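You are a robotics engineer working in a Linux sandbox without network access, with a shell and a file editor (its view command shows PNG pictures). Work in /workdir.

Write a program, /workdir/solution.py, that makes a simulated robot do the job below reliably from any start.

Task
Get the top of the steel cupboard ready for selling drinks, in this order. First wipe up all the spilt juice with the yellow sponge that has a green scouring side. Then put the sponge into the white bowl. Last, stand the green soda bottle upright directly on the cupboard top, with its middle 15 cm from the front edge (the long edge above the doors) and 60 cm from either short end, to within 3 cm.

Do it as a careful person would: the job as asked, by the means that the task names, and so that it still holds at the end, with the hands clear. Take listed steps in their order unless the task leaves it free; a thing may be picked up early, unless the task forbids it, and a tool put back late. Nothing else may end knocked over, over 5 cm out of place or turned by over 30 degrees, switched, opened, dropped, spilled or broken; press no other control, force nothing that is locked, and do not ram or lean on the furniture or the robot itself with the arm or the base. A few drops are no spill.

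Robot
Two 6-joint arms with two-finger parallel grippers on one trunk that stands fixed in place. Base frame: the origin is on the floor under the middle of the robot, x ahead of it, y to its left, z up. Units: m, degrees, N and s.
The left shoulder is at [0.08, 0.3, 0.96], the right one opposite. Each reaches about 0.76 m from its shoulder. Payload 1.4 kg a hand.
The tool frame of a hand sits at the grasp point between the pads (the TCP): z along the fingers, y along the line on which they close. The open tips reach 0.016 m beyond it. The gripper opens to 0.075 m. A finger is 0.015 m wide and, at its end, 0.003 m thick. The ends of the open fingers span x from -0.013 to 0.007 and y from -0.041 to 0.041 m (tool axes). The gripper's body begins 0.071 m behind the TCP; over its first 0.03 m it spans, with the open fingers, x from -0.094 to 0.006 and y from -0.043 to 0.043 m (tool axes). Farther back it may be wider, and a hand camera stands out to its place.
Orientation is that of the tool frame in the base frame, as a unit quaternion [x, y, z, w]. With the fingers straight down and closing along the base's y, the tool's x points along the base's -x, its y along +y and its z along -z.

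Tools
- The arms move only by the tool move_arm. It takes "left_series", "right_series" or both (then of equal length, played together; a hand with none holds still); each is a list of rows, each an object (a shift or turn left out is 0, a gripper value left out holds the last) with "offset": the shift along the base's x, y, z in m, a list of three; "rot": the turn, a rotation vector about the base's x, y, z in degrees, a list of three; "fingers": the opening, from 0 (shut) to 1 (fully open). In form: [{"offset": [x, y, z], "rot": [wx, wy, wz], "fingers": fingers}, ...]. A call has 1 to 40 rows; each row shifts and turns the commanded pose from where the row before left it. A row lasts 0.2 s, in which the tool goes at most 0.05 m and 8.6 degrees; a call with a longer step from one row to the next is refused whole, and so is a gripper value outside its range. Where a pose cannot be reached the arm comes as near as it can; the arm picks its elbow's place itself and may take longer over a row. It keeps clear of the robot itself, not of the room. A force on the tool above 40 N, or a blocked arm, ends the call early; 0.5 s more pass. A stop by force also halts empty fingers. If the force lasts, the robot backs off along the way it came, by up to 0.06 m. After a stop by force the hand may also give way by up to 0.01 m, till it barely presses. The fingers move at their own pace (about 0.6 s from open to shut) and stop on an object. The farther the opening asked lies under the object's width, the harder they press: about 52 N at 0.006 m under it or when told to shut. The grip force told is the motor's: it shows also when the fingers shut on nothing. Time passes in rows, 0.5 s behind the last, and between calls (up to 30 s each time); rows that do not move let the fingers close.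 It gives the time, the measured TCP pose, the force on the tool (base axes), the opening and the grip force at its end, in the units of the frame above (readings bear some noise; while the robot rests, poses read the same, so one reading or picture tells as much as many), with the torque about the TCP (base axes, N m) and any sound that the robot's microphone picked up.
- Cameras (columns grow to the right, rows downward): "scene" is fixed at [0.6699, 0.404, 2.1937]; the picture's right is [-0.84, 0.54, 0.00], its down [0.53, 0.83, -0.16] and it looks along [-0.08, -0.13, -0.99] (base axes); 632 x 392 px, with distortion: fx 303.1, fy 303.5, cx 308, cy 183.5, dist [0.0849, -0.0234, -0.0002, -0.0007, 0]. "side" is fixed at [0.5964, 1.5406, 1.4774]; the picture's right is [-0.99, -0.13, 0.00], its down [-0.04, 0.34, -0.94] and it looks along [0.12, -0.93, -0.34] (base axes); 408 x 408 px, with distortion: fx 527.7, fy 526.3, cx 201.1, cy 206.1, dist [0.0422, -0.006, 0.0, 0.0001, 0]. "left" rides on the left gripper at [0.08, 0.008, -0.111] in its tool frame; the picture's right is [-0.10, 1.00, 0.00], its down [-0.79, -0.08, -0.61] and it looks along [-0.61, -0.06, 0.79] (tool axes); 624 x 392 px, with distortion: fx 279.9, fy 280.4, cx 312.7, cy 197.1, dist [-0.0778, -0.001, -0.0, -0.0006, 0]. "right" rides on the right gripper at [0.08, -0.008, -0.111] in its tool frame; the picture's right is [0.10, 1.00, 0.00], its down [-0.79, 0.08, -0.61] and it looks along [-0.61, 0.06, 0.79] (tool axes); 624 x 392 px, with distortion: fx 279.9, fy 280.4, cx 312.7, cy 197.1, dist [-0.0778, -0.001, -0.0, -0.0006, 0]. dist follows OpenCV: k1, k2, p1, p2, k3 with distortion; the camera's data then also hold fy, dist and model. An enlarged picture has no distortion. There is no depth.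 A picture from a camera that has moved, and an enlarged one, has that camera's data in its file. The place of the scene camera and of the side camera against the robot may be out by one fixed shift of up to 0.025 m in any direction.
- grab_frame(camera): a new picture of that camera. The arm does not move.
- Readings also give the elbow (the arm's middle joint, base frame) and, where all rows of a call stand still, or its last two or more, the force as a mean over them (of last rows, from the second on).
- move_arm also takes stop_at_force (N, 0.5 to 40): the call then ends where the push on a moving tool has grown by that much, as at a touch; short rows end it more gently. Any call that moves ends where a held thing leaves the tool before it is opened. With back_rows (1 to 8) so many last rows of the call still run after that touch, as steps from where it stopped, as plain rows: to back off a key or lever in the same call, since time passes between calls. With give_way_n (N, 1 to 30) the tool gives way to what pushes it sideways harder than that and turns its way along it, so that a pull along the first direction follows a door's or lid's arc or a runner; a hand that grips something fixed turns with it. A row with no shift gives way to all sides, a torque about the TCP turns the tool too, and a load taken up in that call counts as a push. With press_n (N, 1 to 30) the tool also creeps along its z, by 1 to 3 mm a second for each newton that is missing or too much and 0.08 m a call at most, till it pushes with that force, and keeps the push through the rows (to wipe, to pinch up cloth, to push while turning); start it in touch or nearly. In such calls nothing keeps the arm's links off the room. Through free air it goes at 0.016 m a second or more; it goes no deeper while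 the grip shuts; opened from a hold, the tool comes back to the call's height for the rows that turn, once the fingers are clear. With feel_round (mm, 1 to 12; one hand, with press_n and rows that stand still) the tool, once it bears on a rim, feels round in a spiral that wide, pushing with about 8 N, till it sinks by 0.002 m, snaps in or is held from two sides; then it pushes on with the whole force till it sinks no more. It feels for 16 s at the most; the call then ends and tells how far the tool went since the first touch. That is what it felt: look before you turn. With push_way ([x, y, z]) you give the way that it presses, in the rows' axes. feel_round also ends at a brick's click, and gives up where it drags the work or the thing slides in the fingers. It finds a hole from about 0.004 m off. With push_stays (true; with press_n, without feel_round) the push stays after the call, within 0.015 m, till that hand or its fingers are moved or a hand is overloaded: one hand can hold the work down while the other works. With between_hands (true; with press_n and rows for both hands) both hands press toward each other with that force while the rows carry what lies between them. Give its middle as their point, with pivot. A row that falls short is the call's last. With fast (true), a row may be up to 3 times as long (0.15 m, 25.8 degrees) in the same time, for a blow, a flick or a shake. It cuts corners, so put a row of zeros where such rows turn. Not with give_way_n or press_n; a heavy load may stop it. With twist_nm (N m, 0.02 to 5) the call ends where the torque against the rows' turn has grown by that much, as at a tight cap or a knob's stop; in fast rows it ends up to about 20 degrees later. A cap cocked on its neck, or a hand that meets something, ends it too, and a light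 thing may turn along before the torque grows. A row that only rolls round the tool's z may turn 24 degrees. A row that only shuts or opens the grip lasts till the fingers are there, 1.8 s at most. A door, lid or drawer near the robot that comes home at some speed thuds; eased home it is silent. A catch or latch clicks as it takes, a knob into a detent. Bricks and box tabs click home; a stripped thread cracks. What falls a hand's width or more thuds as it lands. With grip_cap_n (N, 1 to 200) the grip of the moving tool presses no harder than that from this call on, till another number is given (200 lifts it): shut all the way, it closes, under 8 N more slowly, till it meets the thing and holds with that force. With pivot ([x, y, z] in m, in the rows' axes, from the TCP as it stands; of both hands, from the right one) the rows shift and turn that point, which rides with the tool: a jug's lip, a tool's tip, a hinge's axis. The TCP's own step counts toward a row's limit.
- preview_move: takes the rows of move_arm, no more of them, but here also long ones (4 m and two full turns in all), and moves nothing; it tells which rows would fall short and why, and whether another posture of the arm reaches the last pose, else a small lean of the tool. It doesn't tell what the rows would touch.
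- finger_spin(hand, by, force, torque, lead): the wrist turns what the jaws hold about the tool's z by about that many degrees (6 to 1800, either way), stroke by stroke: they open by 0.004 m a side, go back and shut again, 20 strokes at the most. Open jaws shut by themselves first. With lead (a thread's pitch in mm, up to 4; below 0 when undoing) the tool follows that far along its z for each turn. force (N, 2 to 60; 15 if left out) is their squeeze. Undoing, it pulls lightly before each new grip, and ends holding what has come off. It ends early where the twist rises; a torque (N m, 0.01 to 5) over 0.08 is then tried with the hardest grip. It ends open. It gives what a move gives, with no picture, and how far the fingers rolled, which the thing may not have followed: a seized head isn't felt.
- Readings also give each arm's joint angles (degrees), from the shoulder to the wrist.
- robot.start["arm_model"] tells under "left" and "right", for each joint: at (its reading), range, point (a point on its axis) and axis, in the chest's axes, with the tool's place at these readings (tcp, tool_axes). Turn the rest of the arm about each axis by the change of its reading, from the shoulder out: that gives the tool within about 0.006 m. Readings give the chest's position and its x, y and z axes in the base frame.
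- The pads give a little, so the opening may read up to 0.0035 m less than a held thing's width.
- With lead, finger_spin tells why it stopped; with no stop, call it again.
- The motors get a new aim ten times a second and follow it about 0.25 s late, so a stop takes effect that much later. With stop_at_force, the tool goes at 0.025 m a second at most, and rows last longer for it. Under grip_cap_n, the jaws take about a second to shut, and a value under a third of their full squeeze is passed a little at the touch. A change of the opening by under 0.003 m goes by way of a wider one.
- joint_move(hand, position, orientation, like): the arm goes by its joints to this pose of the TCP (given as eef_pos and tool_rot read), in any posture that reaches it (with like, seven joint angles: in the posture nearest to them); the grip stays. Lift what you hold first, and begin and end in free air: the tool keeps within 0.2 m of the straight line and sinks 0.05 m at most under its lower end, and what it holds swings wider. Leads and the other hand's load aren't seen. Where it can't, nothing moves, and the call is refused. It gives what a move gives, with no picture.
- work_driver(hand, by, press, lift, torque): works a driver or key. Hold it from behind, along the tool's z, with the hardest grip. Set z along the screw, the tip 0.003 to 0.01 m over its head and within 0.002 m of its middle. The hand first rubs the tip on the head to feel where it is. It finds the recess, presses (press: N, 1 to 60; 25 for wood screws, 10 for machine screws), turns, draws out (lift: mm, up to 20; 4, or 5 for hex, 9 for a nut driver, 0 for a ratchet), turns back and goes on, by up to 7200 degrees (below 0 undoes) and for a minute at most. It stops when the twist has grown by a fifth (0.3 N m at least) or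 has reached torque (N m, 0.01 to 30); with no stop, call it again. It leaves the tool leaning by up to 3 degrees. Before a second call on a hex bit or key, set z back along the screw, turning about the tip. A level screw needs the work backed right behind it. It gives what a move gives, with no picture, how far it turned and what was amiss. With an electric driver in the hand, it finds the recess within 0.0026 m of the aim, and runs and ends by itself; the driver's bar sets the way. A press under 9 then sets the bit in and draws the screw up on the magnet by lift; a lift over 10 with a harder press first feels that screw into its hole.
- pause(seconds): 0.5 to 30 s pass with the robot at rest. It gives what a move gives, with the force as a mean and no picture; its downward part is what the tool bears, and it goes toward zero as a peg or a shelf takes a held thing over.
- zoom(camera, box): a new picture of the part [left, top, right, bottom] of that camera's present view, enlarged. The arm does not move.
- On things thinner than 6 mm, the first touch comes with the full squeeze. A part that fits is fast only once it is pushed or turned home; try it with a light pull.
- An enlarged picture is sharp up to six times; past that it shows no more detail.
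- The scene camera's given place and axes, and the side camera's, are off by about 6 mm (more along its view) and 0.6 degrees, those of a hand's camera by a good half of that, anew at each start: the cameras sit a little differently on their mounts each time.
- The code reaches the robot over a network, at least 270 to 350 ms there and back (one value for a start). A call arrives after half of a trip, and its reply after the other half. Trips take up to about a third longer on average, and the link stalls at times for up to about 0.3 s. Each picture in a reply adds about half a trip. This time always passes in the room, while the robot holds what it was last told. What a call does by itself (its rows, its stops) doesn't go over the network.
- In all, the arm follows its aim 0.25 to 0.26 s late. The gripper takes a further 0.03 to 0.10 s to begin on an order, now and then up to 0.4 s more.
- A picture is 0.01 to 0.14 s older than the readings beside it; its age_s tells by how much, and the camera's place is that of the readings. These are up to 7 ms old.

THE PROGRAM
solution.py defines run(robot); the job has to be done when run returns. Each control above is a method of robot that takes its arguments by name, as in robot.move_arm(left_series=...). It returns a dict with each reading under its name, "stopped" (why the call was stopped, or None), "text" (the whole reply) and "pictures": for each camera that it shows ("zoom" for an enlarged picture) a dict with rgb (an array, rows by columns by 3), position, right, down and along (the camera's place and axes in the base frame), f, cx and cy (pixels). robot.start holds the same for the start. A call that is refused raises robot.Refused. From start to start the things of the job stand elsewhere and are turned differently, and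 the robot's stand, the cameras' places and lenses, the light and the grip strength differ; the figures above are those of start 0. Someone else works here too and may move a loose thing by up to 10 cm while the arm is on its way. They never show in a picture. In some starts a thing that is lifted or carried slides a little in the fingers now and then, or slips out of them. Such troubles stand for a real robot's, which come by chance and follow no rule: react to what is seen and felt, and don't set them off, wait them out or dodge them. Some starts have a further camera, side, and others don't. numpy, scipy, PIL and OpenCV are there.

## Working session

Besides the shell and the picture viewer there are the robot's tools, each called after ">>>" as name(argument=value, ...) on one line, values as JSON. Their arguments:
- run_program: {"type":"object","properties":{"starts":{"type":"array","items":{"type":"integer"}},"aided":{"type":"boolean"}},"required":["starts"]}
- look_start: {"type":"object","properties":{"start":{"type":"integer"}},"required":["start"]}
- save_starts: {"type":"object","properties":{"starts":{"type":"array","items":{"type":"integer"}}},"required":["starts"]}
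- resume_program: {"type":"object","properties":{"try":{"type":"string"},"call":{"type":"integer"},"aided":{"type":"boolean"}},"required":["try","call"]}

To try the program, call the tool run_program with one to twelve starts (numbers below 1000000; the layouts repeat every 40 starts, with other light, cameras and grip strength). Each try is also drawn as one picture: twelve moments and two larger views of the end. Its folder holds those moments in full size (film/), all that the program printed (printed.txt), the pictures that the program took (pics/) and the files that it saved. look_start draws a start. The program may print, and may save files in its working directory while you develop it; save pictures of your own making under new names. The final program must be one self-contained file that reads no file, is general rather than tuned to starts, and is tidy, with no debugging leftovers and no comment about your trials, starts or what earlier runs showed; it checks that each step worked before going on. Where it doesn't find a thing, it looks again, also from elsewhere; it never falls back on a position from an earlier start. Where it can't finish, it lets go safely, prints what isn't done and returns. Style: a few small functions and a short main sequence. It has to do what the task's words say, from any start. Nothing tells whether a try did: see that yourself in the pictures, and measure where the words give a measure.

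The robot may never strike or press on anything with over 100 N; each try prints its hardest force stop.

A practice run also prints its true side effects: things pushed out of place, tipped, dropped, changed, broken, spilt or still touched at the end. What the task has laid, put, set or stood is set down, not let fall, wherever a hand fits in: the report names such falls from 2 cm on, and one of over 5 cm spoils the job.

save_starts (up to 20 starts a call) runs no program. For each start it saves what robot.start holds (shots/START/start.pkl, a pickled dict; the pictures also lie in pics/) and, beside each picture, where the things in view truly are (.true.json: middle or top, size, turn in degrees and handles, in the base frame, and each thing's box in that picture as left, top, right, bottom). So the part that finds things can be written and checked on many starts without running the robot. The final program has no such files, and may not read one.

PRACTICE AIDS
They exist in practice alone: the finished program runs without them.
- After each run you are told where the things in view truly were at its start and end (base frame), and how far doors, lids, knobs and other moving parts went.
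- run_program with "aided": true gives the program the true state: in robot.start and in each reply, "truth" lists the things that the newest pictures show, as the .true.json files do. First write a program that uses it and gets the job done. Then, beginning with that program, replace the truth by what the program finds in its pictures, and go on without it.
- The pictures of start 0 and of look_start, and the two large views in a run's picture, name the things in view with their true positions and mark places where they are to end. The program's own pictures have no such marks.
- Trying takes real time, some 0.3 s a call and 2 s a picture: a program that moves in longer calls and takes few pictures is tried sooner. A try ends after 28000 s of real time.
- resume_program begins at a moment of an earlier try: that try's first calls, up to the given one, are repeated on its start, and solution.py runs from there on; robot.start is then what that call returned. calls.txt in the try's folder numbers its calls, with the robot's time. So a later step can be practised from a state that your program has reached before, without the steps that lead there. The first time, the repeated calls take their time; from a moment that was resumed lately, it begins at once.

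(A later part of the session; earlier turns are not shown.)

>>> run_program(starts=[79,16,2001,2002,2003,2004,2005,2006,2007,2008,2009,2010], aided=true)

```text
start 79: the program ran to its end; ended at 176 s after 86 calls; force stops 0; side effects: none; picture: runs/042_start79/film.png
truly, at the start (base frame, m): sponge middle [0.567, 0.263, 0.916]; cereal bowl middle [0.764, 0.254, 0.934], turned 123.0 degrees; soda bottle middle [0.57, -0.15, 1.02], turned 0.0 degrees; steel cupboard top top [0.742, 0.1, 0.9], turned -90.0 degrees; plastic plate middle [0.57, -0.15, 0.906], turned 0.0 degrees; dish cloth middle [0.651, 0.519, 0.901]; lid middle [0.57, -0.15, 1.132], turned 0.0 degrees; urn tap lever middle [0.703, -0.28, 1.073], turned to 0.0 degrees (shut 0.0, open 60.0); urn heat dial middle [0.75, -0.22, 0.951], turned to 180.0 degrees (shut 180.0, open 0.0); left steel cupboard sliding door middle [0.492, 0.366, 0.528], slid to 0.0 (shut 0.0, open 0.44); right steel cupboard sliding door middle [0.514, -0.166, 0.528], slid to 0.0 (shut 0.0, open 0.44)
truly, at the end (base frame, m): sponge middle [0.762, 0.258, 0.941]; cereal bowl middle [0.764, 0.254, 0.934], turned 123.0 degrees; soda bottle middle [0.598, 0.106, 1.016], turned 22.0 degrees; steel cupboard top top [0.742, 0.1, 0.9], turned -90.0 degrees; plastic plate middle [0.57, -0.15, 0.906], turned 0.0 degrees; lid middle [0.598, 0.106, 1.128], turned 22.0 degrees; urn tap lever middle [0.703, -0.28, 1.073], turned to 0.0 degrees (shut 0.0, open 60.0); dish cloth middle [0.651, 0.519, 0.901]
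truly, parts that move: urn tap lever turns from 0 (shut) to 60 (open) degrees: 0 at the start, 0 to 0 on the way, 0 at the end; urn heat dial turns from 180 (shut) to 0 (open) degrees: 180 at the start, 180 to 180 on the way, 180 at the end; left steel cupboard sliding door slides from 0 (shut) to 440 (open) mm: 0 at the start, 0 to 0 on the way, 0 at the end; right steel cupboard sliding door slides from 0 (shut) to 440 (open) mm: 0 at the start, 0 to 0 on the way, 0 at the end; lunch box clip turns from 0 (shut) to 95 (open) degrees: 0 at the start, 0 to 0 on the way, 0 at the end; lunch box lid turns from 0 (shut) to 105 (open) degrees: -0 at the start, -0 to -0 on the way, -0 at the end; spray bottle trigger turns from 0 (shut) to 20 (open) degrees: -0 at the start, -0 to -0 on the way, -0 at the end
The job is done.

start 16: the program ran to its end; ended at 188 s after 87 calls; force stops 0; side effects: none; picture: runs/042_start16/film.png
truly, at the start (base frame, m): sponge middle [0.505, 0.135, 0.916]; cereal bowl middle [0.732, 0.163, 0.934], turned 168.0 degrees; soda bottle middle [0.57, -0.2, 1.02], turned 0.0 degrees; steel cupboard top top [0.742, 0.05, 0.9], turned -90.0 degrees; plastic plate middle [0.57, -0.2, 0.906], turned 0.0 degrees; dish cloth middle [0.651, 0.469, 0.901]; lid middle [0.57, -0.2, 1.132], turned 0.0 degrees; urn tap lever middle [0.703, -0.33, 1.073], turned to 0.0 degrees (shut 0.0, open 60.0); urn heat dial middle [0.75, -0.27, 0.951], turned to 180.0 degrees (shut 180.0, open 0.0); left steel cupboard sliding door middle [0.492, 0.316, 0.528], slid to 0.0 (shut 0.0, open 0.44); right steel cupboard sliding door middle [0.514, -0.216, 0.528], slid to 0.0 (shut 0.0, open 0.44)
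truly, at the end (base frame, m): sponge middle [0.727, 0.167, 0.941]; cereal bowl middle [0.728, 0.164, 0.934], turned 176.0 degrees; soda bottle middle [0.591, 0.04, 1.016], turned 21.0 degrees; steel cupboard top top [0.742, 0.05, 0.9], turned -90.0 degrees; plastic plate middle [0.57, -0.2, 0.906], turned 0.0 degrees; dish cloth middle [0.651, 0.469, 0.901]; urn tap lever middle [0.703, -0.33, 1.073], turned to 0.0 degrees (shut 0.0, open 60.0); lid middle [0.591, 0.04, 1.128], turned 21.0 degrees; urn heat dial middle [0.75, -0.27, 0.951], turned to 180.0 degrees (shut 180.0, open 0.0)
truly, parts that move: urn tap lever turns from 0 (shut) to 60 (open) degrees: 0 at the start, 0 to 0 on the way, 0 at the end; urn heat dial turns from 180 (shut) to 0 (open) degrees: 180 at the start, 180 to 180 on the way, 180 at the end; left steel cupboard sliding door slides from 0 (shut) to 440 (open) mm: 0 at the start, 0 to 0 on the way, 0 at the end; right steel cupboard sliding door slides from 0 (shut) to 440 (open) mm: 0 at the start, 0 to 0 on the way, 0 at the end; lunch box clip turns from 0 (shut) to 95 (open) degrees: 0 at the start, 0 to 0 on the way, 0 at the end; lunch box lid turns from 0 (shut) to 105 (open) degrees: -0 at the start, -0 to -0 on the way, -0 at the end
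The job is done.

start 2001: the program ran to its end; ended at 236 s after 110 calls; force stops 0; side effects: none; picture: runs/042_start2001/film.png
truly, at the start (base frame, m): sponge middle [0.55, 0.343, 0.916]; cereal bowl middle [0.828, 0.263, 0.934], turned 2.0 degrees; soda bottle middle [0.62, -0.1, 1.02], turned 0.0 degrees; steel cupboard top top [0.792, 0.15, 0.9], turned -90.0 degrees; plastic plate middle [0.62, -0.1, 0.906], turned 0.0 degrees; lid middle [0.62, -0.1, 1.132], turned 0.0 degrees; urn tap lever middle [0.753, -0.23, 1.073], turned to 0.0 degrees (shut 0.0, open 60.0); dish cloth middle [0.701, 0.569, 0.901]; urn heat dial middle [0.8, -0.17, 0.951], turned to 180.0 degrees (shut 180.0, open 0.0); right steel cupboard sliding door middle [0.564, -0.116, 0.528], slid to 0.0 (shut 0.0, open 0.44)
truly, at the end (base frame, m): sponge middle [0.817, 0.263, 0.941]; cereal bowl middle [0.823, 0.263, 0.934], turned 10.0 degrees; soda bottle middle [0.641, 0.146, 1.016], turned 28.0 degrees; steel cupboard top top [0.792, 0.15, 0.9], turned -90.0 degrees; lid middle [0.641, 0.146, 1.128], turned 28.0 degrees; plastic plate middle [0.62, -0.1, 0.906], turned 0.0 degrees; urn tap lever middle [0.753, -0.23, 1.073], turned to 0.0 degrees (shut 0.0, open 60.0)
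truly, parts that move: urn tap lever turns from 0 (shut) to 60 (open) degrees: 0 at the start, 0 to 0 on the way, 0 at the end; urn heat dial turns from 180 (shut) to 0 (open) degrees: 180 at the start, 180 to 180 on the way, 180 at the end; right steel cupboard sliding door slides from 0 (shut) to 440 (open) mm: 0 at the start, 0 to 0 on the way, 0 at the end; lunch box clip turns from 0 (shut) to 95 (open) degrees: 0 at the start, 0 to 0 on the way, 0 at the end; left steel cupboard sliding door slides from 0 (shut) to 440 (open) mm: 0 at the start, 0 to 0 on the way, 0 at the end; lunch box lid turns from 0 (shut) to 105 (open) degrees: -0 at the start, -0 to -0 on the way, -0 at the end
The job is done.

start 2002: the program ran to its end; ended at 205 s after 98 calls; force stops 0; side effects: none; picture: runs/042_start2002/film.png
truly, at the start (base frame, m): sponge middle [0.581, 0.319, 0.916]; cereal bowl middle [0.757, 0.272, 0.934], turned -98.0 degrees; soda bottle middle [0.57, -0.1, 1.02], turned 0.0 degrees; steel cupboard top top [0.742, 0.15, 0.9], turned -90.0 degrees; plastic plate middle [0.57, -0.1, 0.906], turned 0.0 degrees; lid middle [0.57, -0.1, 1.132], turned 0.0 degrees; urn tap lever middle [0.703, -0.23, 1.073], turned to 0.0 degrees (shut 0.0, open 60.0); dish cloth middle [0.651, 0.569, 0.901]; urn heat dial middle [0.75, -0.17, 0.951], turned to 180.0 degrees (shut 180.0, open 0.0); left steel cupboard sliding door middle [0.492, 0.416, 0.528], slid to 0.0 (shut 0.0, open 0.44); right steel cupboard sliding door middle [0.514, -0.116, 0.528], slid to 0.0 (shut 0.0, open 0.44)
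truly, at the end (base frame, m): sponge middle [0.755, 0.273, 0.941]; cereal bowl middle [0.757, 0.272, 0.934], turned -98.0 degrees; soda bottle middle [0.595, 0.153, 1.016], turned 27.0 degrees; steel cupboard top top [0.742, 0.15, 0.9], turned -90.0 degrees; lid middle [0.595, 0.153, 1.128], turned 27.0 degrees; plastic plate middle [0.57, -0.1, 0.906], turned 0.0 degrees; urn tap lever middle [0.703, -0.23, 1.073], turned to 0.0 degrees (shut 0.0, open 60.0); dish cloth middle [0.651, 0.569, 0.901]
truly, parts that move: urn tap lever turns from 0 (shut) to 60 (open) degrees: 0 at the start, 0 to 0 on the way, 0 at the end; urn heat dial turns from 180 (shut) to 0 (open) degrees: 180 at the start, 180 to 180 on the way, 180 at the end; left steel cupboard sliding door slides from 0 (shut) to 440 (open) mm: 0 at the start, 0 to 0 on the way, 0 at the end; right steel cupboard sliding door slides from 0 (shut) to 440 (open) mm: 0 at the start, 0 to 0 on the way, 0 at the end; lunch box clip turns from 0 (shut) to 95 (open) degrees: 0 at the start, 0 to 0 on the way, 0 at the end; lunch box lid turns from 0 (shut) to 105 (open) degrees: -0 at the start, -0 to -0 on the way, -0 at the end
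The job is done.

start 2003: the program ran to its end; ended at 170 s after 82 calls; force stops 0; side effects: none; picture: runs/042_start2003/film.png
truly, at the start (base frame, m): sponge middle [0.519, 0.215, 0.916]; cereal bowl middle [0.779, 0.161, 0.934], turned -95.0 degrees; soda bottle middle [0.57, -0.2, 1.02], turned 0.0 degrees; steel cupboard top top [0.742, 0.05, 0.9], turned -90.0 degrees; plastic plate middle [0.57, -0.2, 0.906], turned 0.0 degrees; dish cloth middle [0.651, 0.469, 0.901]; lid middle [0.57, -0.2, 1.132], turned 0.0 degrees; urn tap lever middle [0.703, -0.33, 1.073], turned to 0.0 degrees (shut 0.0, open 60.0); urn heat dial middle [0.75, -0.27, 0.951], turned to 180.0 degrees (shut 180.0, open 0.0); left steel cupboard sliding door middle [0.492, 0.316, 0.528], slid to 0.0 (shut 0.0, open 0.44); right steel cupboard sliding door middle [0.514, -0.216, 0.528], slid to 0.0 (shut 0.0, open 0.44)
truly, at the end (base frame, m): sponge middle [0.782, 0.162, 0.941]; cereal bowl middle [0.777, 0.161, 0.934], turned -91.0 degrees; soda bottle middle [0.593, 0.047, 1.016], turned 22.0 degrees; steel cupboard top top [0.742, 0.05, 0.9], turned -90.0 degrees; plastic plate middle [0.57, -0.2, 0.906], turned 0.0 degrees; dish cloth middle [0.651, 0.469, 0.901]; urn tap lever middle [0.703, -0.33, 1.073], turned to 0.0 degrees (shut 0.0, open 60.0); lid middle [0.593, 0.047, 1.128], turned 22.0 degrees; urn heat dial middle [0.75, -0.27, 0.951], turned to 180.0 degrees (shut 180.0, open 0.0)
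truly, parts that move: urn tap lever turns from 0 (shut) to 60 (open) degrees: 0 at the start, 0 to 0 on the way, 0 at the end; urn heat dial turns from 180 (shut) to 0 (open) degrees: 180 at the start, 180 to 180 on the way, 180 at the end; left steel cupboard sliding door slides from 0 (shut) to 440 (open) mm: 0 at the start, 0 to 0 on the way, 0 at the end; right steel cupboard sliding door slides from 0 (shut) to 440 (open) mm: 0 at the start, 0 to 0 on the way, 0 at the end; lunch box clip turns from 0 (shut) to 95 (open) degrees: 0 at the start, 0 to 0 on the way, 0 at the end; lunch box lid turns from 0 (shut) to 105 (open) degrees: -0 at the start, -0 to -0 on the way, -0 at the end
The job is done.

start 2004: the program ran to its end; ended at 176 s after 84 calls; force stops 0; side effects: none; picture: runs/042_start2004/film.png
truly, at the start (base frame, m): sponge middle [0.548, 0.26, 0.916]; cereal bowl middle [0.755, 0.201, 0.934], turned 89.0 degrees; soda bottle middle [0.57, -0.15, 1.02], turned 0.0 degrees; steel cupboard top top [0.742, 0.1, 0.9], turned -90.0 degrees; plastic plate middle [0.57, -0.15, 0.906], turned 0.0 degrees; dish cloth middle [0.651, 0.519, 0.901]; lid middle [0.57, -0.15, 1.132], turned 0.0 degrees; urn tap lever middle [0.703, -0.28, 1.073], turned to 0.0 degrees (shut 0.0, open 60.0); urn heat dial middle [0.75, -0.22, 0.951], turned to 180.0 degrees (shut 180.0, open 0.0); left steel cupboard sliding door middle [0.492, 0.366, 0.528], slid to 0.0 (shut 0.0, open 0.44); right steel cupboard sliding door middle [0.514, -0.166, 0.528], slid to 0.0 (shut 0.0, open 0.44)
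truly, at the end (base frame, m): sponge middle [0.754, 0.201, 0.941]; cereal bowl middle [0.755, 0.201, 0.934], turned 89.0 degrees; soda bottle middle [0.593, 0.094, 1.016], turned 20.0 degrees; steel cupboard top top [0.742, 0.1, 0.9], turned -90.0 degrees; plastic plate middle [0.57, -0.15, 0.906], turned 0.0 degrees; urn tap lever middle [0.703, -0.28, 1.073], turned to 0.0 degrees (shut 0.0, open 60.0); lid middle [0.593, 0.094, 1.128], turned 20.0 degrees; dish cloth middle [0.651, 0.519, 0.901]; urn heat dial middle [0.75, -0.22, 0.951], turned to 180.0 degrees (shut 180.0, open 0.0)
truly, parts that move: urn tap lever turns from 0 (shut) to 60 (open) degrees: 0 at the start, 0 to 0 on the way, 0 at the end; urn heat dial turns from 180 (shut) to 0 (open) degrees: 180 at the start, 180 to 180 on the way, 180 at the end; left steel cupboard sliding door slides from 0 (shut) to 440 (open) mm: 0 at the start, 0 to 0 on the way, 0 at the end; right steel cupboard sliding door slides from 0 (shut) to 440 (open) mm: 0 at the start, 0 to 0 on the way, 0 at the end; lunch box clip turns from 0 (shut) to 95 (open) degrees: 0 at the start, 0 to 0 on the way, 0 at the end; lunch box lid turns from 0 (shut) to 105 (open) degrees: -0 at the start, -0 to -0 on the way, -0 at the end
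The job is done.

start 2005: the program ran to its end; ended at 182 s after 86 calls; force stops 0; side effects: none; picture: runs/042_start2005/film.png
truly, at the start (base frame, m): sponge middle [0.522, 0.316, 0.916]; cereal bowl middle [0.752, 0.089, 0.934], turned 1.0 degrees; soda bottle middle [0.57, -0.15, 1.02], turned 0.0 degrees; steel cupboard top top [0.742, 0.1, 0.9], turned -90.0 degrees; plastic plate middle [0.57, -0.15, 0.906], turned 0.0 degrees; lid middle [0.57, -0.15, 1.132], turned 0.0 degrees; urn tap lever middle [0.703, -0.28, 1.073], turned to 0.0 degrees (shut 0.0, open 60.0); dish cloth middle [0.651, 0.519, 0.901]; urn heat dial middle [0.75, -0.22, 0.951], turned to 180.0 degrees (shut 180.0, open 0.0); right steel cupboard sliding door middle [0.514, -0.166, 0.528], slid to 0.0 (shut 0.0, open 0.44)
truly, at the end (base frame, m): sponge middle [0.745, 0.088, 0.941]; cereal bowl middle [0.749, 0.086, 0.934], turned -2.0 degrees; soda bottle middle [0.589, 0.099, 1.016], turned 21.0 degrees; steel cupboard top top [0.742, 0.1, 0.9], turned -90.0 degrees; plastic plate middle [0.57, -0.15, 0.906], turned 0.0 degrees; lid middle [0.589, 0.099, 1.128], turned 21.0 degrees; urn tap lever middle [0.703, -0.28, 1.073], turned to 0.0 degrees (shut 0.0, open 60.0); dish cloth middle [0.651, 0.519, 0.901]
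truly, parts that move: urn tap lever turns from 0 (shut) to 60 (open) degrees: 0 at the start, 0 to 0 on the way, 0 at the end; urn heat dial turns from 180 (shut) to 0 (open) degrees: 180 at the start, 180 to 180 on the way, 180 at the end; right steel cupboard sliding door slides from 0 (shut) to 440 (open) mm: 0 at the start, 0 to 0 on the way, 0 at the end; lunch box clip turns from 0 (shut) to 95 (open) degrees: 0 at the start, 0 to 0 on the way, 0 at the end; left steel cupboard sliding door slides from 0 (shut) to 440 (open) mm: 0 at the start, 0 to 0 on the way, 0 at the end; lunch box lid turns from 0 (shut) to 105 (open) degrees: -0 at the start, -0 to -0 on the way, -0 at the end
The job is done.

start 2006: the program ran to its end; ended at 170 s after 85 calls; force stops 0; side effects: none; picture: runs/042_start2006/film.png
truly, at the start (base frame, m): sponge middle [0.542, 0.212, 0.916]; cereal bowl middle [0.766, 0.222, 0.934], turned 179.0 degrees; soda bottle middle [0.57, -0.15, 1.02], turned 0.0 degrees; steel cupboard top top [0.742, 0.1, 0.9], turned -90.0 degrees; plastic plate middle [0.57, -0.15, 0.906], turned 0.0 degrees; dish cloth middle [0.651, 0.519, 0.901]; lid middle [0.57, -0.15, 1.132], turned 0.0 degrees; urn tap lever middle [0.703, -0.28, 1.073], turned to 0.0 degrees (shut 0.0, open 60.0); urn heat dial middle [0.75, -0.22, 0.951], turned to 180.0 degrees (shut 180.0, open 0.0); left steel cupboard sliding door middle [0.492, 0.366, 0.528], slid to 0.0 (shut 0.0, open 0.44); right steel cupboard sliding door middle [0.514, -0.166, 0.528], slid to 0.0 (shut 0.0, open 0.44)
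truly, at the end (base frame, m): sponge middle [0.763, 0.225, 0.941]; cereal bowl middle [0.766, 0.222, 0.934], turned 179.0 degrees; soda bottle middle [0.591, 0.099, 1.016], turned 21.0 degrees; steel cupboard top top [0.742, 0.1, 0.9], turned -90.0 degrees; plastic plate middle [0.57, -0.15, 0.906], turned 0.0 degrees; lid middle [0.591, 0.099, 1.128], turned 22.0 degrees; urn tap lever middle [0.703, -0.28, 1.073], turned to 0.0 degrees (shut 0.0, open 60.0); dish cloth middle [0.651, 0.519, 0.901]
truly, parts that move: urn tap lever turns from 0 (shut) to 60 (open) degrees: 0 at the start, 0 to 0 on the way, 0 at the end; urn heat dial turns from 180 (shut) to 0 (open) degrees: 180 at the start, 180 to 180 on the way, 180 at the end; left steel cupboard sliding door slides from 0 (shut) to 440 (open) mm: 0 at the start, 0 to 0 on the way, 0 at the end; right steel cupboard sliding door slides from 0 (shut) to 440 (open) mm: 0 at the start, 0 to 0 on the way, 0 at the end; lunch box clip turns from 0 (shut) to 95 (open) degrees: 0 at the start, 0 to 0 on the way, 0 at the end; lunch box lid turns from 0 (shut) to 105 (open) degrees: -0 at the start, -0 to -0 on the way, -0 at the end
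The job is done.

start 2007: the program ran to its end; ended at 164 s after 77 calls; force stops 0; side effects: none; picture: runs/042_start2007/film.png
truly, at the start (base frame, m): sponge middle [0.61, 0.17, 0.916]; cereal bowl middle [0.754, 0.145, 0.934], turned -93.0 degrees; soda bottle middle [0.57, -0.2, 1.02], turned 0.0 degrees; steel cupboard top top [0.742, 0.05, 0.9], turned -90.0 degrees; plastic plate middle [0.57, -0.2, 0.906], turned 0.0 degrees; dish cloth middle [0.651, 0.469, 0.901]; lid middle [0.57, -0.2, 1.132], turned 0.0 degrees; urn tap lever middle [0.703, -0.33, 1.073], turned to 0.0 degrees (shut 0.0, open 60.0); urn heat dial middle [0.75, -0.27, 0.951], turned to 180.0 degrees (shut 180.0, open 0.0); left steel cupboard sliding door middle [0.492, 0.316, 0.528], slid to 0.0 (shut 0.0, open 0.44); right steel cupboard sliding door middle [0.514, -0.216, 0.528], slid to 0.0 (shut 0.0, open 0.44)
truly, at the end (base frame, m): sponge middle [0.751, 0.147, 0.941]; cereal bowl middle [0.753, 0.145, 0.934], turned -94.0 degrees; soda bottle middle [0.592, -0.019, 1.016], turned 16.0 degrees; steel cupboard top top [0.742, 0.05, 0.9], turned -90.0 degrees; plastic plate middle [0.57, -0.2, 0.906], turned 0.0 degrees; dish cloth middle [0.651, 0.469, 0.901]; urn tap lever middle [0.703, -0.33, 1.073], turned to 0.0 degrees (shut 0.0, open 60.0); lid middle [0.592, -0.019, 1.128], turned 16.0 degrees; urn heat dial middle [0.75, -0.27, 0.951], turned to 180.0 degrees (shut 180.0, open 0.0)
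truly, parts that move: urn tap lever turns from 0 (shut) to 60 (open) degrees: 0 at the start, 0 to 0 on the way, 0 at the end; urn heat dial turns from 180 (shut) to 0 (open) degrees: 180 at the start, 180 to 180 on the way, 180 at the end; left steel cupboard sliding door slides from 0 (shut) to 440 (open) mm: 0 at the start, 0 to 0 on the way, 0 at the end; right steel cupboard sliding door slides from 0 (shut) to 440 (open) mm: 0 at the start, 0 to 0 on the way, 0 at the end; lunch box clip turns from 0 (shut) to 95 (open) degrees: 0 at the start, 0 to 0 on the way, 0 at the end; lunch box lid turns from 0 (shut) to 105 (open) degrees: -0 at the start, -0 to -0 on the way, -0 at the end
The job is done.

start 2008: the program ran to its end; ended at 165 s after 79 calls; force stops 0; side effects: none; picture: runs/042_start2008/film.png
truly, at the start (base frame, m): sponge middle [0.603, 0.264, 0.916]; cereal bowl middle [0.809, 0.237, 0.934], turned 52.0 degrees; soda bottle middle [0.62, -0.15, 1.02], turned 0.0 degrees; steel cupboard top top [0.792, 0.1, 0.9], turned -90.0 degrees; plastic plate middle [0.62, -0.15, 0.906], turned 0.0 degrees; lid middle [0.62, -0.15, 1.132], turned 0.0 degrees; dish cloth middle [0.701, 0.519, 0.901]; left steel cupboard sliding door middle [0.542, 0.366, 0.528], slid to 0.0 (shut 0.0, open 0.44); urn tap lever middle [0.753, -0.28, 1.073], turned to 0.0 degrees (shut 0.0, open 60.0); urn heat dial middle [0.8, -0.22, 0.951], turned to 180.0 degrees (shut 180.0, open 0.0); right steel cupboard sliding door middle [0.564, -0.166, 0.528], slid to 0.0 (shut 0.0, open 0.44)
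truly, at the end (base frame, m): sponge middle [0.805, 0.237, 0.941]; cereal bowl middle [0.809, 0.237, 0.934], turned 52.0 degrees; soda bottle middle [0.639, 0.102, 1.016], turned 21.0 degrees; steel cupboard top top [0.792, 0.1, 0.9], turned -90.0 degrees; plastic plate middle [0.62, -0.15, 0.906], turned 0.0 degrees; lid middle [0.639, 0.102, 1.128], turned 21.0 degrees; dish cloth middle [0.701, 0.519, 0.901]; urn tap lever middle [0.753, -0.28, 1.073], turned to 0.0 degrees (shut 0.0, open 60.0)
truly, parts that move: left steel cupboard sliding door slides from 0 (shut) to 440 (open) mm: 0 at the start, 0 to 0 on the way, 0 at the end; urn tap lever turns from 0 (shut) to 60 (open) degrees: 0 at the start, 0 to 0 on the way, 0 at the end; urn heat dial turns from 180 (shut) to 0 (open) degrees: 180 at the start, 180 to 180 on the way, 180 at the end; right steel cupboard sliding door slides from 0 (shut) to 440 (open) mm: 0 at the start, 0 to 0 on the way, 0 at the end; lunch box clip turns from 0 (shut) to 95 (open) degrees: 0 at the start, 0 to 0 on the way, 0 at the end; lunch box lid turns from 0 (shut) to 105 (open) degrees: -0 at the start, -0 to -0 on the way, -0 at the end; spray bottle trigger turns from 0 (shut) to 20 (open) degrees: -0 at the start, -0 to -0 on the way, -0 at the end
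The job is done.

start 2009: the program ran to its end; ended at 236 s after 105 calls; force stops 0; side effects: sponge was let fall 3 cm into its place; picture: runs/042_start2009/film.png
truly, at the start (base frame, m): sponge middle [0.561, 0.354, 0.916]; cereal bowl middle [0.791, 0.111, 0.934], turned -96.0 degrees; soda bottle middle [0.57, -0.1, 1.02], turned 0.0 degrees; steel cupboard top top [0.742, 0.15, 0.9], turned -90.0 degrees; plastic plate middle [0.57, -0.1, 0.906], turned 0.0 degrees; lid middle [0.57, -0.1, 1.132], turned 0.0 degrees; urn tap lever middle [0.703, -0.23, 1.073], turned to 0.0 degrees (shut 0.0, open 60.0); dish cloth middle [0.651, 0.569, 0.901]; urn heat dial middle [0.75, -0.17, 0.951], turned to 180.0 degrees (shut 180.0, open 0.0); right steel cupboard sliding door middle [0.514, -0.116, 0.528], slid to 0.0 (shut 0.0, open 0.44); left steel cupboard sliding door middle [0.492, 0.416, 0.528], slid to 0.0 (shut 0.0, open 0.44)
truly, at the end (base frame, m): sponge middle [0.779, 0.122, 0.944]; cereal bowl middle [0.788, 0.11, 0.934], turned -92.0 degrees; soda bottle middle [0.597, 0.152, 1.016], turned 29.0 degrees; steel cupboard top top [0.742, 0.15, 0.9], turned -90.0 degrees; lid middle [0.597, 0.152, 1.128], turned 29.0 degrees; plastic plate middle [0.57, -0.1, 0.906], turned 0.0 degrees; urn tap lever middle [0.703, -0.23, 1.073], turned to 0.0 degrees (shut 0.0, open 60.0); dish cloth middle [0.651, 0.569, 0.901]
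truly, parts that move: urn tap lever turns from 0 (shut) to 60 (open) degrees: 0 at the start, 0 to 0 on the way, 0 at the end; urn heat dial turns from 180 (shut) to 0 (open) degrees: 180 at the start, 180 to 180 on the way, 180 at the end; right steel cupboard sliding door slides from 0 (shut) to 440 (open) mm: 0 at the start, 0 to 0 on the way, 0 at the end; left steel cupboard sliding door slides from 0 (shut) to 440 (open) mm: 0 at the start, 0 to 0 on the way, 0 at the end; lunch box clip turns from 0 (shut) to 95 (open) degrees: 0 at the start, 0 to 0 on the way, 0 at the end; lunch box lid turns from 0 (shut) to 105 (open) degrees: -0 at the start, -0 to -0 on the way, -0 at the end
The job is done.

start 2010: the program ran to its end; ended at 183 s after 89 calls; force stops 0; side effects: none; picture: runs/042_start2010/film.png
truly, at the start (base frame, m): sponge middle [0.646, 0.325, 0.916]; cereal bowl middle [0.783, 0.046, 0.934], turned 97.0 degrees; soda bottle middle [0.57, -0.15, 1.02], turned 0.0 degrees; steel cupboard top top [0.742, 0.1, 0.9], turned -90.0 degrees; plastic plate middle [0.57, -0.15, 0.906], turned 0.0 degrees; dish cloth middle [0.651, 0.519, 0.901]; lid middle [0.57, -0.15, 1.132], turned 0.0 degrees; urn tap lever middle [0.703, -0.28, 1.073], turned to 0.0 degrees (shut 0.0, open 60.0); urn heat dial middle [0.75, -0.22, 0.951], turned to 180.0 degrees (shut 180.0, open 0.0); left steel cupboard sliding door middle [0.492, 0.366, 0.528], slid to 0.0 (shut 0.0, open 0.44); right steel cupboard sliding door middle [0.514, -0.166, 0.528], slid to 0.0 (shut 0.0, open 0.44)
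truly, at the end (base frame, m): sponge middle [0.778, 0.05, 0.941]; cereal bowl middle [0.782, 0.046, 0.934], turned 99.0 degrees; soda bottle middle [0.599, 0.1, 1.016], turned 22.0 degrees; steel cupboard top top [0.742, 0.1, 0.9], turned -90.0 degrees; plastic plate middle [0.57, -0.15, 0.906], turned 0.0 degrees; lid middle [0.599, 0.1, 1.128], turned 22.0 degrees; urn tap lever middle [0.703, -0.28, 1.073], turned to 0.0 degrees (shut 0.0, open 60.0); dish cloth middle [0.651, 0.519, 0.901]
truly, parts that move: urn tap lever turns from 0 (shut) to 60 (open) degrees: 0 at the start, 0 to 0 on the way, 0 at the end; urn heat dial turns from 180 (shut) to 0 (open) degrees: 180 at the start, 180 to 180 on the way, 180 at the end; left steel cupboard sliding door slides from 0 (shut) to 440 (open) mm: 0 at the start, 0 to 0 on the way, 0 at the end; right steel cupboard sliding door slides from 0 (shut) to 440 (open) mm: 0 at the start, 0 to 0 on the way, 0 at the end; lunch box clip turns from 0 (shut) to 95 (open) degrees: 0 at the start, 0 to 0 on the way, 0 at the end; lunch box lid turns from 0 (shut) to 105 (open) degrees: -0 at the start, -0 to -0 on the way, -0 at the end; spray bottle trigger turns from 0 (shut) to 20 (open) degrees: -0 at the start, -0 to -0 on the way, -0 at the end
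The job is done.
```

```bash
cd /workdir; ls; wc -l src/*; cd dev; python3 sum.py 042; grep 'found cupboard' ../runs/042_start2007/out.txt
```

```text
__pycache__
build.sh
dev
pics
runs
shots
solution.py
src
src_bak1
src_bak2
src_bak3
src_bak4
start0
   56 src/a_head.py
  236 src/b_vision.py
   89 src/c_fit.py
  230 src/d_arm.py
  457 src/e_job.py
   12 src/x1.py
   45 src/z_dev.py
 1125 total
042:16 p46 W0 h24 p46 (4,54) (3,41) B251 s0 s0 s0 s0 s0 B6
042:79 p48 W0 h24 p48 (7,54) (4,41) B257 s0 s0 s-1 s-3 s-3 t6 B5
042:2001 TURN p43 W0 h24 p44 (10,56) (6,41) B249 s0 s0 s0 s0 s0 t1 B82 t1 B5
042:2002 p48 W0 h24 p50 (1,58) (2,41) B257 s0 s0 s0 s0 s0 B80 t2 B5
042:2003 p48 W0 h24 p50 (6,60) (5,41) B253 s0 s0 s0 s0 s0 B4
042:2004 p43 W0 h24 p45 (1,54) (1,41) B247 s0 s0 s0 s0 s0 B2
042:2005 p37 p50 W0 h24 p46 (6,53) (3,41) B251 s0 s0 s0 s0 s0 t2 B4
042:2006 p48 W0 h24 p45 (4,52) (4,41) B253 s0 s0 s0 s0 s0 B2
042:2007 p45 W0 h24 p49 (3,58) (2,41) B183 s0 s0 s0 s0 s0 B2
042:2008 p43 W0 h24 p47 (1,54) (4,41) B255 s0 s0 s0 s0 s0 t1 B4
042:2009 TURN p44 W0 h24 p48 (3,55) (4,42) B251 s0 s0 s0 s0 s0 B84 t1 B4
042:2010 p37 p40 W0 h34 p42 (2,54) (5,41) B251 s0 s0 s0 s0 s0 t3 B7
found cupboard top Top(front=np.float64(0.44713140564354487), middle=np.float64(-0.01699999999999935))
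```

```bash
cd /workdir; cat src/a_head.py src/b_vision.py
```

```text
"""Wipe up the juice, put the sponge into the bowl, stand the bottle at its place.

Places are measured in the overhead picture. A hand camera then tells how the
hand really stands against them, so that the errors of both drop out.
"""
from collections import namedtuple
from contextlib import suppress

import cv2
import numpy as np
from scipy import ndimage, optimize, signal
from scipy.spatial.transform import Rotation

TOP = 0.90                          # height of the cupboard top
TOP_LENGTH, TOP_DEPTH = 1.21, 0.60
GOAL_FROM_FRONT = 0.15
EDGE_ROUNDING = 0.005               # the rounded front edge reaches so much farther out than it shows from above
SPONGE_LENGTH, SPONGE_WIDTH, SPONGE_HEIGHT = 0.091, 0.061, 0.031
BOWL_RADIUS, BOWL_HEIGHT = 0.075, 0.068
BOTTLE_HEIGHT, BOTTLE_RADIUS, CAP_RADIUS, BOTTLE_WEIGHT = 0.236, 0.031, 0.016, 5.1
ARM_BASES = {"left": np.array([0.06, 0.3, 0.96]), "right": np.array([0.06, -0.3, 0.96])}
UP = np.array([0.0, 0.0, 1.0])

Top = namedtuple("Top", "front middle")             # x of the front edge, y midway between the ends
Sponge = namedtuple("Sponge", "place heading")
Hold = namedtuple("Hold", "pitch back height")      # of the hand; the TCP behind a thing's middle and over its foot
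Model = namedtuple("Model", "shapes least_green gap lowest")    # convex clouds of points, and how they show


class GiveUp(Exception):
    """A step cannot be finished."""


class Upset(Exception):
    """Something was not as expected; the step starts afresh."""


def unit(heading):
    """Level unit vector for a heading in degrees."""
    return np.array([np.cos(np.radians(heading)), np.sin(np.radians(heading)), 0.0])


def at(place, height):
    """The point at this height over a place on the cupboard top."""
    return np.array([place[0], place[1], TOP + height])


def apart(a, b):
    """Level distance between two places."""
    return float(np.hypot(a[0] - b[0], a[1] - b[1]))


def ring(centre, radius):
    return centre + radius * np.array([unit(a) for a in range(0, 360, 10)])


# ---------------------------------------------------------------- pictures

def lens(pic):
    matrix = np.array([[pic["f"], 0, pic["cx"]], [0, pic.get("fy", pic["f"]), pic["cy"]], [0, 0, 1]])
    return matrix, np.asarray(pic.get("dist", np.zeros(5)), float)


def camera_axes(pic):
    return np.column_stack([pic["right"], pic["down"], pic["along"]])


def project(pic, points):
    """Pixels of base-frame points; far off the picture for those that the lens cannot see."""
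    matrix, (k1, k2, p1, p2, k3) = lens(pic)
    x, y, z = np.moveaxis((points - pic["position"]) @ camera_axes(pic), -1, 0)
    seen = np.hypot(x, y) < 1.9 * z
    x, y = x / np.where(seen, z, 1), y / np.where(seen, z, 1)
    r2 = x * x + y * y
    grow = 1 + r2 * (k1 + r2 * (k2 + r2 * k3))
    u = x * grow + 2 * p1 * x * y + p2 * (r2 + 2 * x * x)
    v = y * grow + 2 * p2 * x * y + p1 * (r2 + 2 * y * y)
    pixels = np.stack([u, v], -1) * np.diag(matrix)[:2] + matrix[:2, 2]
    return np.where(seen[..., None], pixels, -1e4)


def carried(pic, start, end):
    """A hand camera's picture, its place and axes carried along from one pose of the hand to another."""
    turn = end[1] @ start[1].T
    return {**pic, "position": end[0] + turn @ (pic["position"] - start[0]),
            **{axis: turn @ pic[axis] for axis in ("right", "down", "along")}}


def brightness_at(pic, points, blur):
    u, v = np.moveaxis(project(pic, points).astype(np.float32), -1, 0)
    bright = np.log(cv2.GaussianBlur(pic["rgb"][..., 0], (0, 0), blur) + np.float32(10))
    return cv2.remap(bright, u, v, cv2.INTER_LINEAR, borderMode=cv2.BORDER_REPLICATE)


def tints(rgb, ground):
    """Redness, blueness and brightness of each pixel against the plain ground among the marked pixels."""
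    logs = np.log(rgb.astype(np.float32) + 4)
    red, blue, bright = logs[..., 0] - logs[..., 1], logs[..., 2] - logs[..., 1], logs[..., 1]
    ground = ground & (bright > 3.9) & (red > -0.1) & (red < 0.45) & (blue > -0.4) & (blue < 0.05)
    if ground.sum() < 200:
        return red - 0.12, blue + 0.12, bright - 5.0
    return tuple(layer - np.median(layer[ground]) for layer in (red, blue, bright))


def greenness(red, blue):
    return np.minimum(-red, 0.1 - blue)


def sponge_colours(plan):
    return (greenness(plan.red, plan.blue) > 0.2) | (plan.blue < -0.55)


def blobs(mask, least):
    """The connected parts of a mask that have at least so many pixels."""
    labels, _ = ndimage.label(mask)
    sizes = np.bincount(labels.ravel())
    return [labels == k for k in np.flatnonzero(sizes >= least) if k]


class Plan:
    """A picture redrawn as a plan of one level plane: rows run along x, columns along y."""

    def __init__(self, pic, height, centre, half, step=0.002):
        self.step = step
        half = np.broadcast_to(half, 2)
        self.x, self.y = np.meshgrid(*(centre[k] + np.arange(-half[k], half[k], step) for k in (0, 1)),
                                     indexing="ij")
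        pixels = project(pic, np.dstack([self.x, self.y, np.full_like(self.x, TOP + height)]))
        self.seen = ((pixels >= 1) & (pixels <= np.array(pic["rgb"].shape[1::-1]) - 2)).all(-1)
        u, v = np.moveaxis(pixels.astype(np.float32), -1, 0)
        smooth = cv2.GaussianBlur(pic["rgb"], (0, 0), 0.7)
        rgb = cv2.remap(smooth, u, v, cv2.INTER_LINEAR, borderMode=cv2.BORDER_REPLICATE)
        inner = self.within(centre, min(half.min(), 0.2))
        self.red, self.blue, self.bright = tints(rgb, self.seen & inner)

    def cells(self, length):
        return max(1, int(round(length / self.step)))

    def within(self, place, radius):
        return np.hypot(self.x - place[0], self.y - place[1]) <= radius

    def on(self, top, margin):
        return (self.seen & (self.x > top.front + margin) & (self.x < top.front + TOP_DEPTH - margin)
                & (abs(self.y - top.middle) < TOP_LENGTH / 2 - margin))

    def grown(self, mask, length):
        return ndimage.distance_transform_edt(~mask) * self.step <= length if mask.any() else mask

    def points(self, mask):
        return np.column_stack([self.x[mask], self.y[mask]])

    def peak(self, score):
        k = np.unravel_index(np.argmax(score), score.shape)
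        return np.array([self.x[k], self.y[k]]), score[k]

    def offsets(self, radius):
        line = np.arange(-self.cells(radius), self.cells(radius) + 1) * self.step
        return np.meshgrid(line, line, indexing="ij")


def plan_of_top(pic, height, top):
    return Plan(pic, height, (top.front + 0.18, top.middle), (0.33, 0.62))


# ---------------------------------------------------------------- finding things

def edge_strength(plan, axis):
    """How clearly bare steel begins at each cell, going along an axis: -1 to 1."""
    steelness = plan.bright - 2 * plan.red
    slope = ndimage.gaussian_filter(steelness, 1.5, order=(1 - axis, axis))
    return np.tanh(slope / 0.05) * ndimage.binary_erosion(plan.seen, iterations=4)


def front_edge(plan):
    """The x of the front edge (or None), and for each y how surely the edge runs there and may run there."""
    xs, ys = plan.x[:, 0], plan.y[0]
    steel_behind = np.roll(plan.bright > -0.8, -plan.cells(0.008), 0)
    rises = edge_strength(plan, 0) * steel_behind
    rows = rises[:, abs(ys - ys.mean()) < 0.3].mean(1) * (xs < xs.mean())
    if rows.max() < 0.3:
        return None, None, None
    band = abs(xs - xs[rows.argmax()]) < 0.009
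    front = np.average(xs, weights=np.maximum(rows - 0.8 * rows.max(), 0) * band)
    sure = ndimage.uniform_filter1d(rises, 7, axis=1)[band].max(0)
    hidden = ~plan.seen | ((plan.bright < -0.6) & (plan.red < 0.02))
    return front, sure, np.maximum(sure, hidden[band].mean(0) > 0.3)


def find_top(pic):
    """The cupboard top, by its front edge and the ends at which that stops."""
    plan = Plan(pic, 0, (0.70, 0.1), (0.40, 0.9))
    xs, ys = plan.x[:, 0], plan.y[0]
    front, sure, maybe = front_edge(plan)
    if front is None:
        return None
    across = edge_strength(plan, 1)
    near, whole = (across[(xs > front + 0.005) & (xs < front + depth)] for depth in (0.2, TOP_DEPTH - 0.05))
    span = np.r_[np.zeros(plan.cells(0.06) + 1), np.ones(plan.cells(0.06))] / plan.cells(0.06)

    def ends(way):
        corner = np.convolve(sure, span[::way], "same") - np.convolve(maybe, span[::-way], "same")
        return np.maximum(corner, 0) * abs(near).mean(0) + np.maximum(-way * whole.mean(0), 0)

    left, right = ends(1), ends(-1)
    covered = 4 * plan.step * np.cumsum(sure - 0.3 * (maybe < 1))
    misfit = 0.5 * ((ys[:, None] - ys - TOP_LENGTH) / 0.05) ** 2
    pairs = (left + covered)[:, None] + right - covered - misfit
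    i, j = np.unravel_index(pairs.argmax(), pairs.shape)
    weights = np.clip([left[i], right[j]], 0.12, 0.3) - 0.12
    if not weights.any():
        return None
    return Top(front, np.average([ys[i] - TOP_LENGTH / 2, ys[j] + TOP_LENGTH / 2], weights=weights))


def rectangle(points):
    """Middle, length, width and heading of the smallest rectangle round some points."""
    middle, (length, width), heading = cv2.minAreaRect((1000 * points).astype(np.float32))
    if length < width:
        length, width, heading = width, length, heading + 90
    return np.array(middle) / 1000, length / 1000, width / 1000, heading


def find_sponge(pic, top):
    """The sponge, by the size of its green side."""
    plan = plan_of_top(pic, SPONGE_HEIGHT - 0.003, top)
    for blob in blobs((greenness(plan.red, plan.blue) > 0.2) & plan.on(top, -0.04), 600):
        place, length, width, heading = rectangle(plan.points(blob))
        filled = blob.sum() * plan.step ** 2 / (length * width)
        if abs(length - SPONGE_LENGTH) < 0.012 and abs(width - SPONGE_WIDTH) < 0.012 and filled > 0.85:
            return Sponge(place, heading)
    return None


def find_bowl(pic, top, near=None):
    """The middle of the bowl: a circle of its rim's size, sharper than a shadow, white inside where it shows."""
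    def slope(blur):
        return sum(way * ndimage.gaussian_filter(plan.bright, blur, order=order)
                   for way, order in ((1, (1, 0)), (1j, (0, 1))))

    def mean_over(layer, weights):
        return signal.fftconvolve(layer, weights / abs(weights).sum(), "same").real

    plan = plan_of_top(pic, BOWL_HEIGHT, top)
    hiding = ndimage.binary_opening(sponge_colours(plan) | (plan.bright < -0.8), iterations=2)
    clear = plan.seen & ~plan.grown(hiding, 0.009)
    sharp = slope(0.8) - 0.8 * slope(2)
    edges = sharp ** 2 / (abs(sharp) ** 2 + 0.012 ** 2) * clear
    dx, dy = plan.offsets(BOWL_RADIUS + 0.01)
    rim = np.exp(-0.5 * ((np.hypot(dx, dy) - BOWL_RADIUS) / 0.0025) ** 2)
    inside = (abs(np.hypot(dx, dy) - BOWL_RADIUS + 0.01) < 0.004) * 1.0
    roundness = mean_over(edges, rim * np.exp(-2j * np.arctan2(dy, dx))) / np.maximum(mean_over(clear * 1.0, rim), 0.7)
    coloured = clear & ((abs(plan.red) > 0.13) | (abs(plan.blue) > 0.13))
    region = plan.within(ARM_BASES["left"], 0.9) if near is None else plan.within(near, 0.115)
    place, score = plan.peak(roundness * (mean_over(coloured * 1.0, inside) < 0.5) * plan.on(top, 0) * region)
    note('bowl score', round(score, 2))
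    return place if score > 0.25 else None


def find_bottle(pic, top):
    """The place of the upright bottle, by its round, bright green cap."""
    plan = plan_of_top(pic, BOTTLE_HEIGHT, top)
    green = np.clip(greenness(plan.red, plan.blue) / 0.4, 0, 1) * np.clip(np.exp(plan.bright) / 0.5, 0, 1)
    radius = np.hypot(*plan.offsets(0.03))
    disc, around = radius < CAP_RADIUS - 0.002, (radius > CAP_RADIUS + 0.003) & (radius < 0.027)
    score = signal.fftconvolve(green * plan.seen, disc / disc.sum() - around / around.sum(), "same")
    place, best = plan.peak(score * plan.on(top, 0))
    return place if best > 0.5 else None


def juice_mask(plan, top):
    """Cells that are more orange than the steel round them, away from yellow and green things."""
    orange = plan.red - plan.blue
    coarse = ndimage.median_filter(orange[::plan.cells(0.01), ::plan.cells(0.01)], 17, mode="reflect")
    excess = orange - np.clip(cv2.resize(coarse, orange.shape[::-1]), -0.1, 0.15)
    others = (plan.blue < -0.55) | (greenness(plan.red, plan.blue) > 0.15) | (plan.bright < -0.9)
    return ((excess > 0.13) & (plan.red > 0.03) & (plan.blue < -0.05) & (plan.bright > -0.65)
            & plan.on(top, 0.008) & ~plan.grown(others, 0.008))


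def find_juice(pic, top):
    """Points all over the spill."""
    plan = plan_of_top(pic, 0, top)
    mask = ndimage.binary_opening(juice_mask(plan, top), iterations=2)
    orange = plan.red - plan.blue

    def contrast(blob):
        return (orange[blob].mean() - np.percentile(orange[plan.grown(blob, 0.012) & ~blob], 75)) * blob.sum() ** 0.5

    parts = blobs(mask, 100)
    return plan.points(max(parts, key=contrast)) if parts else None
```

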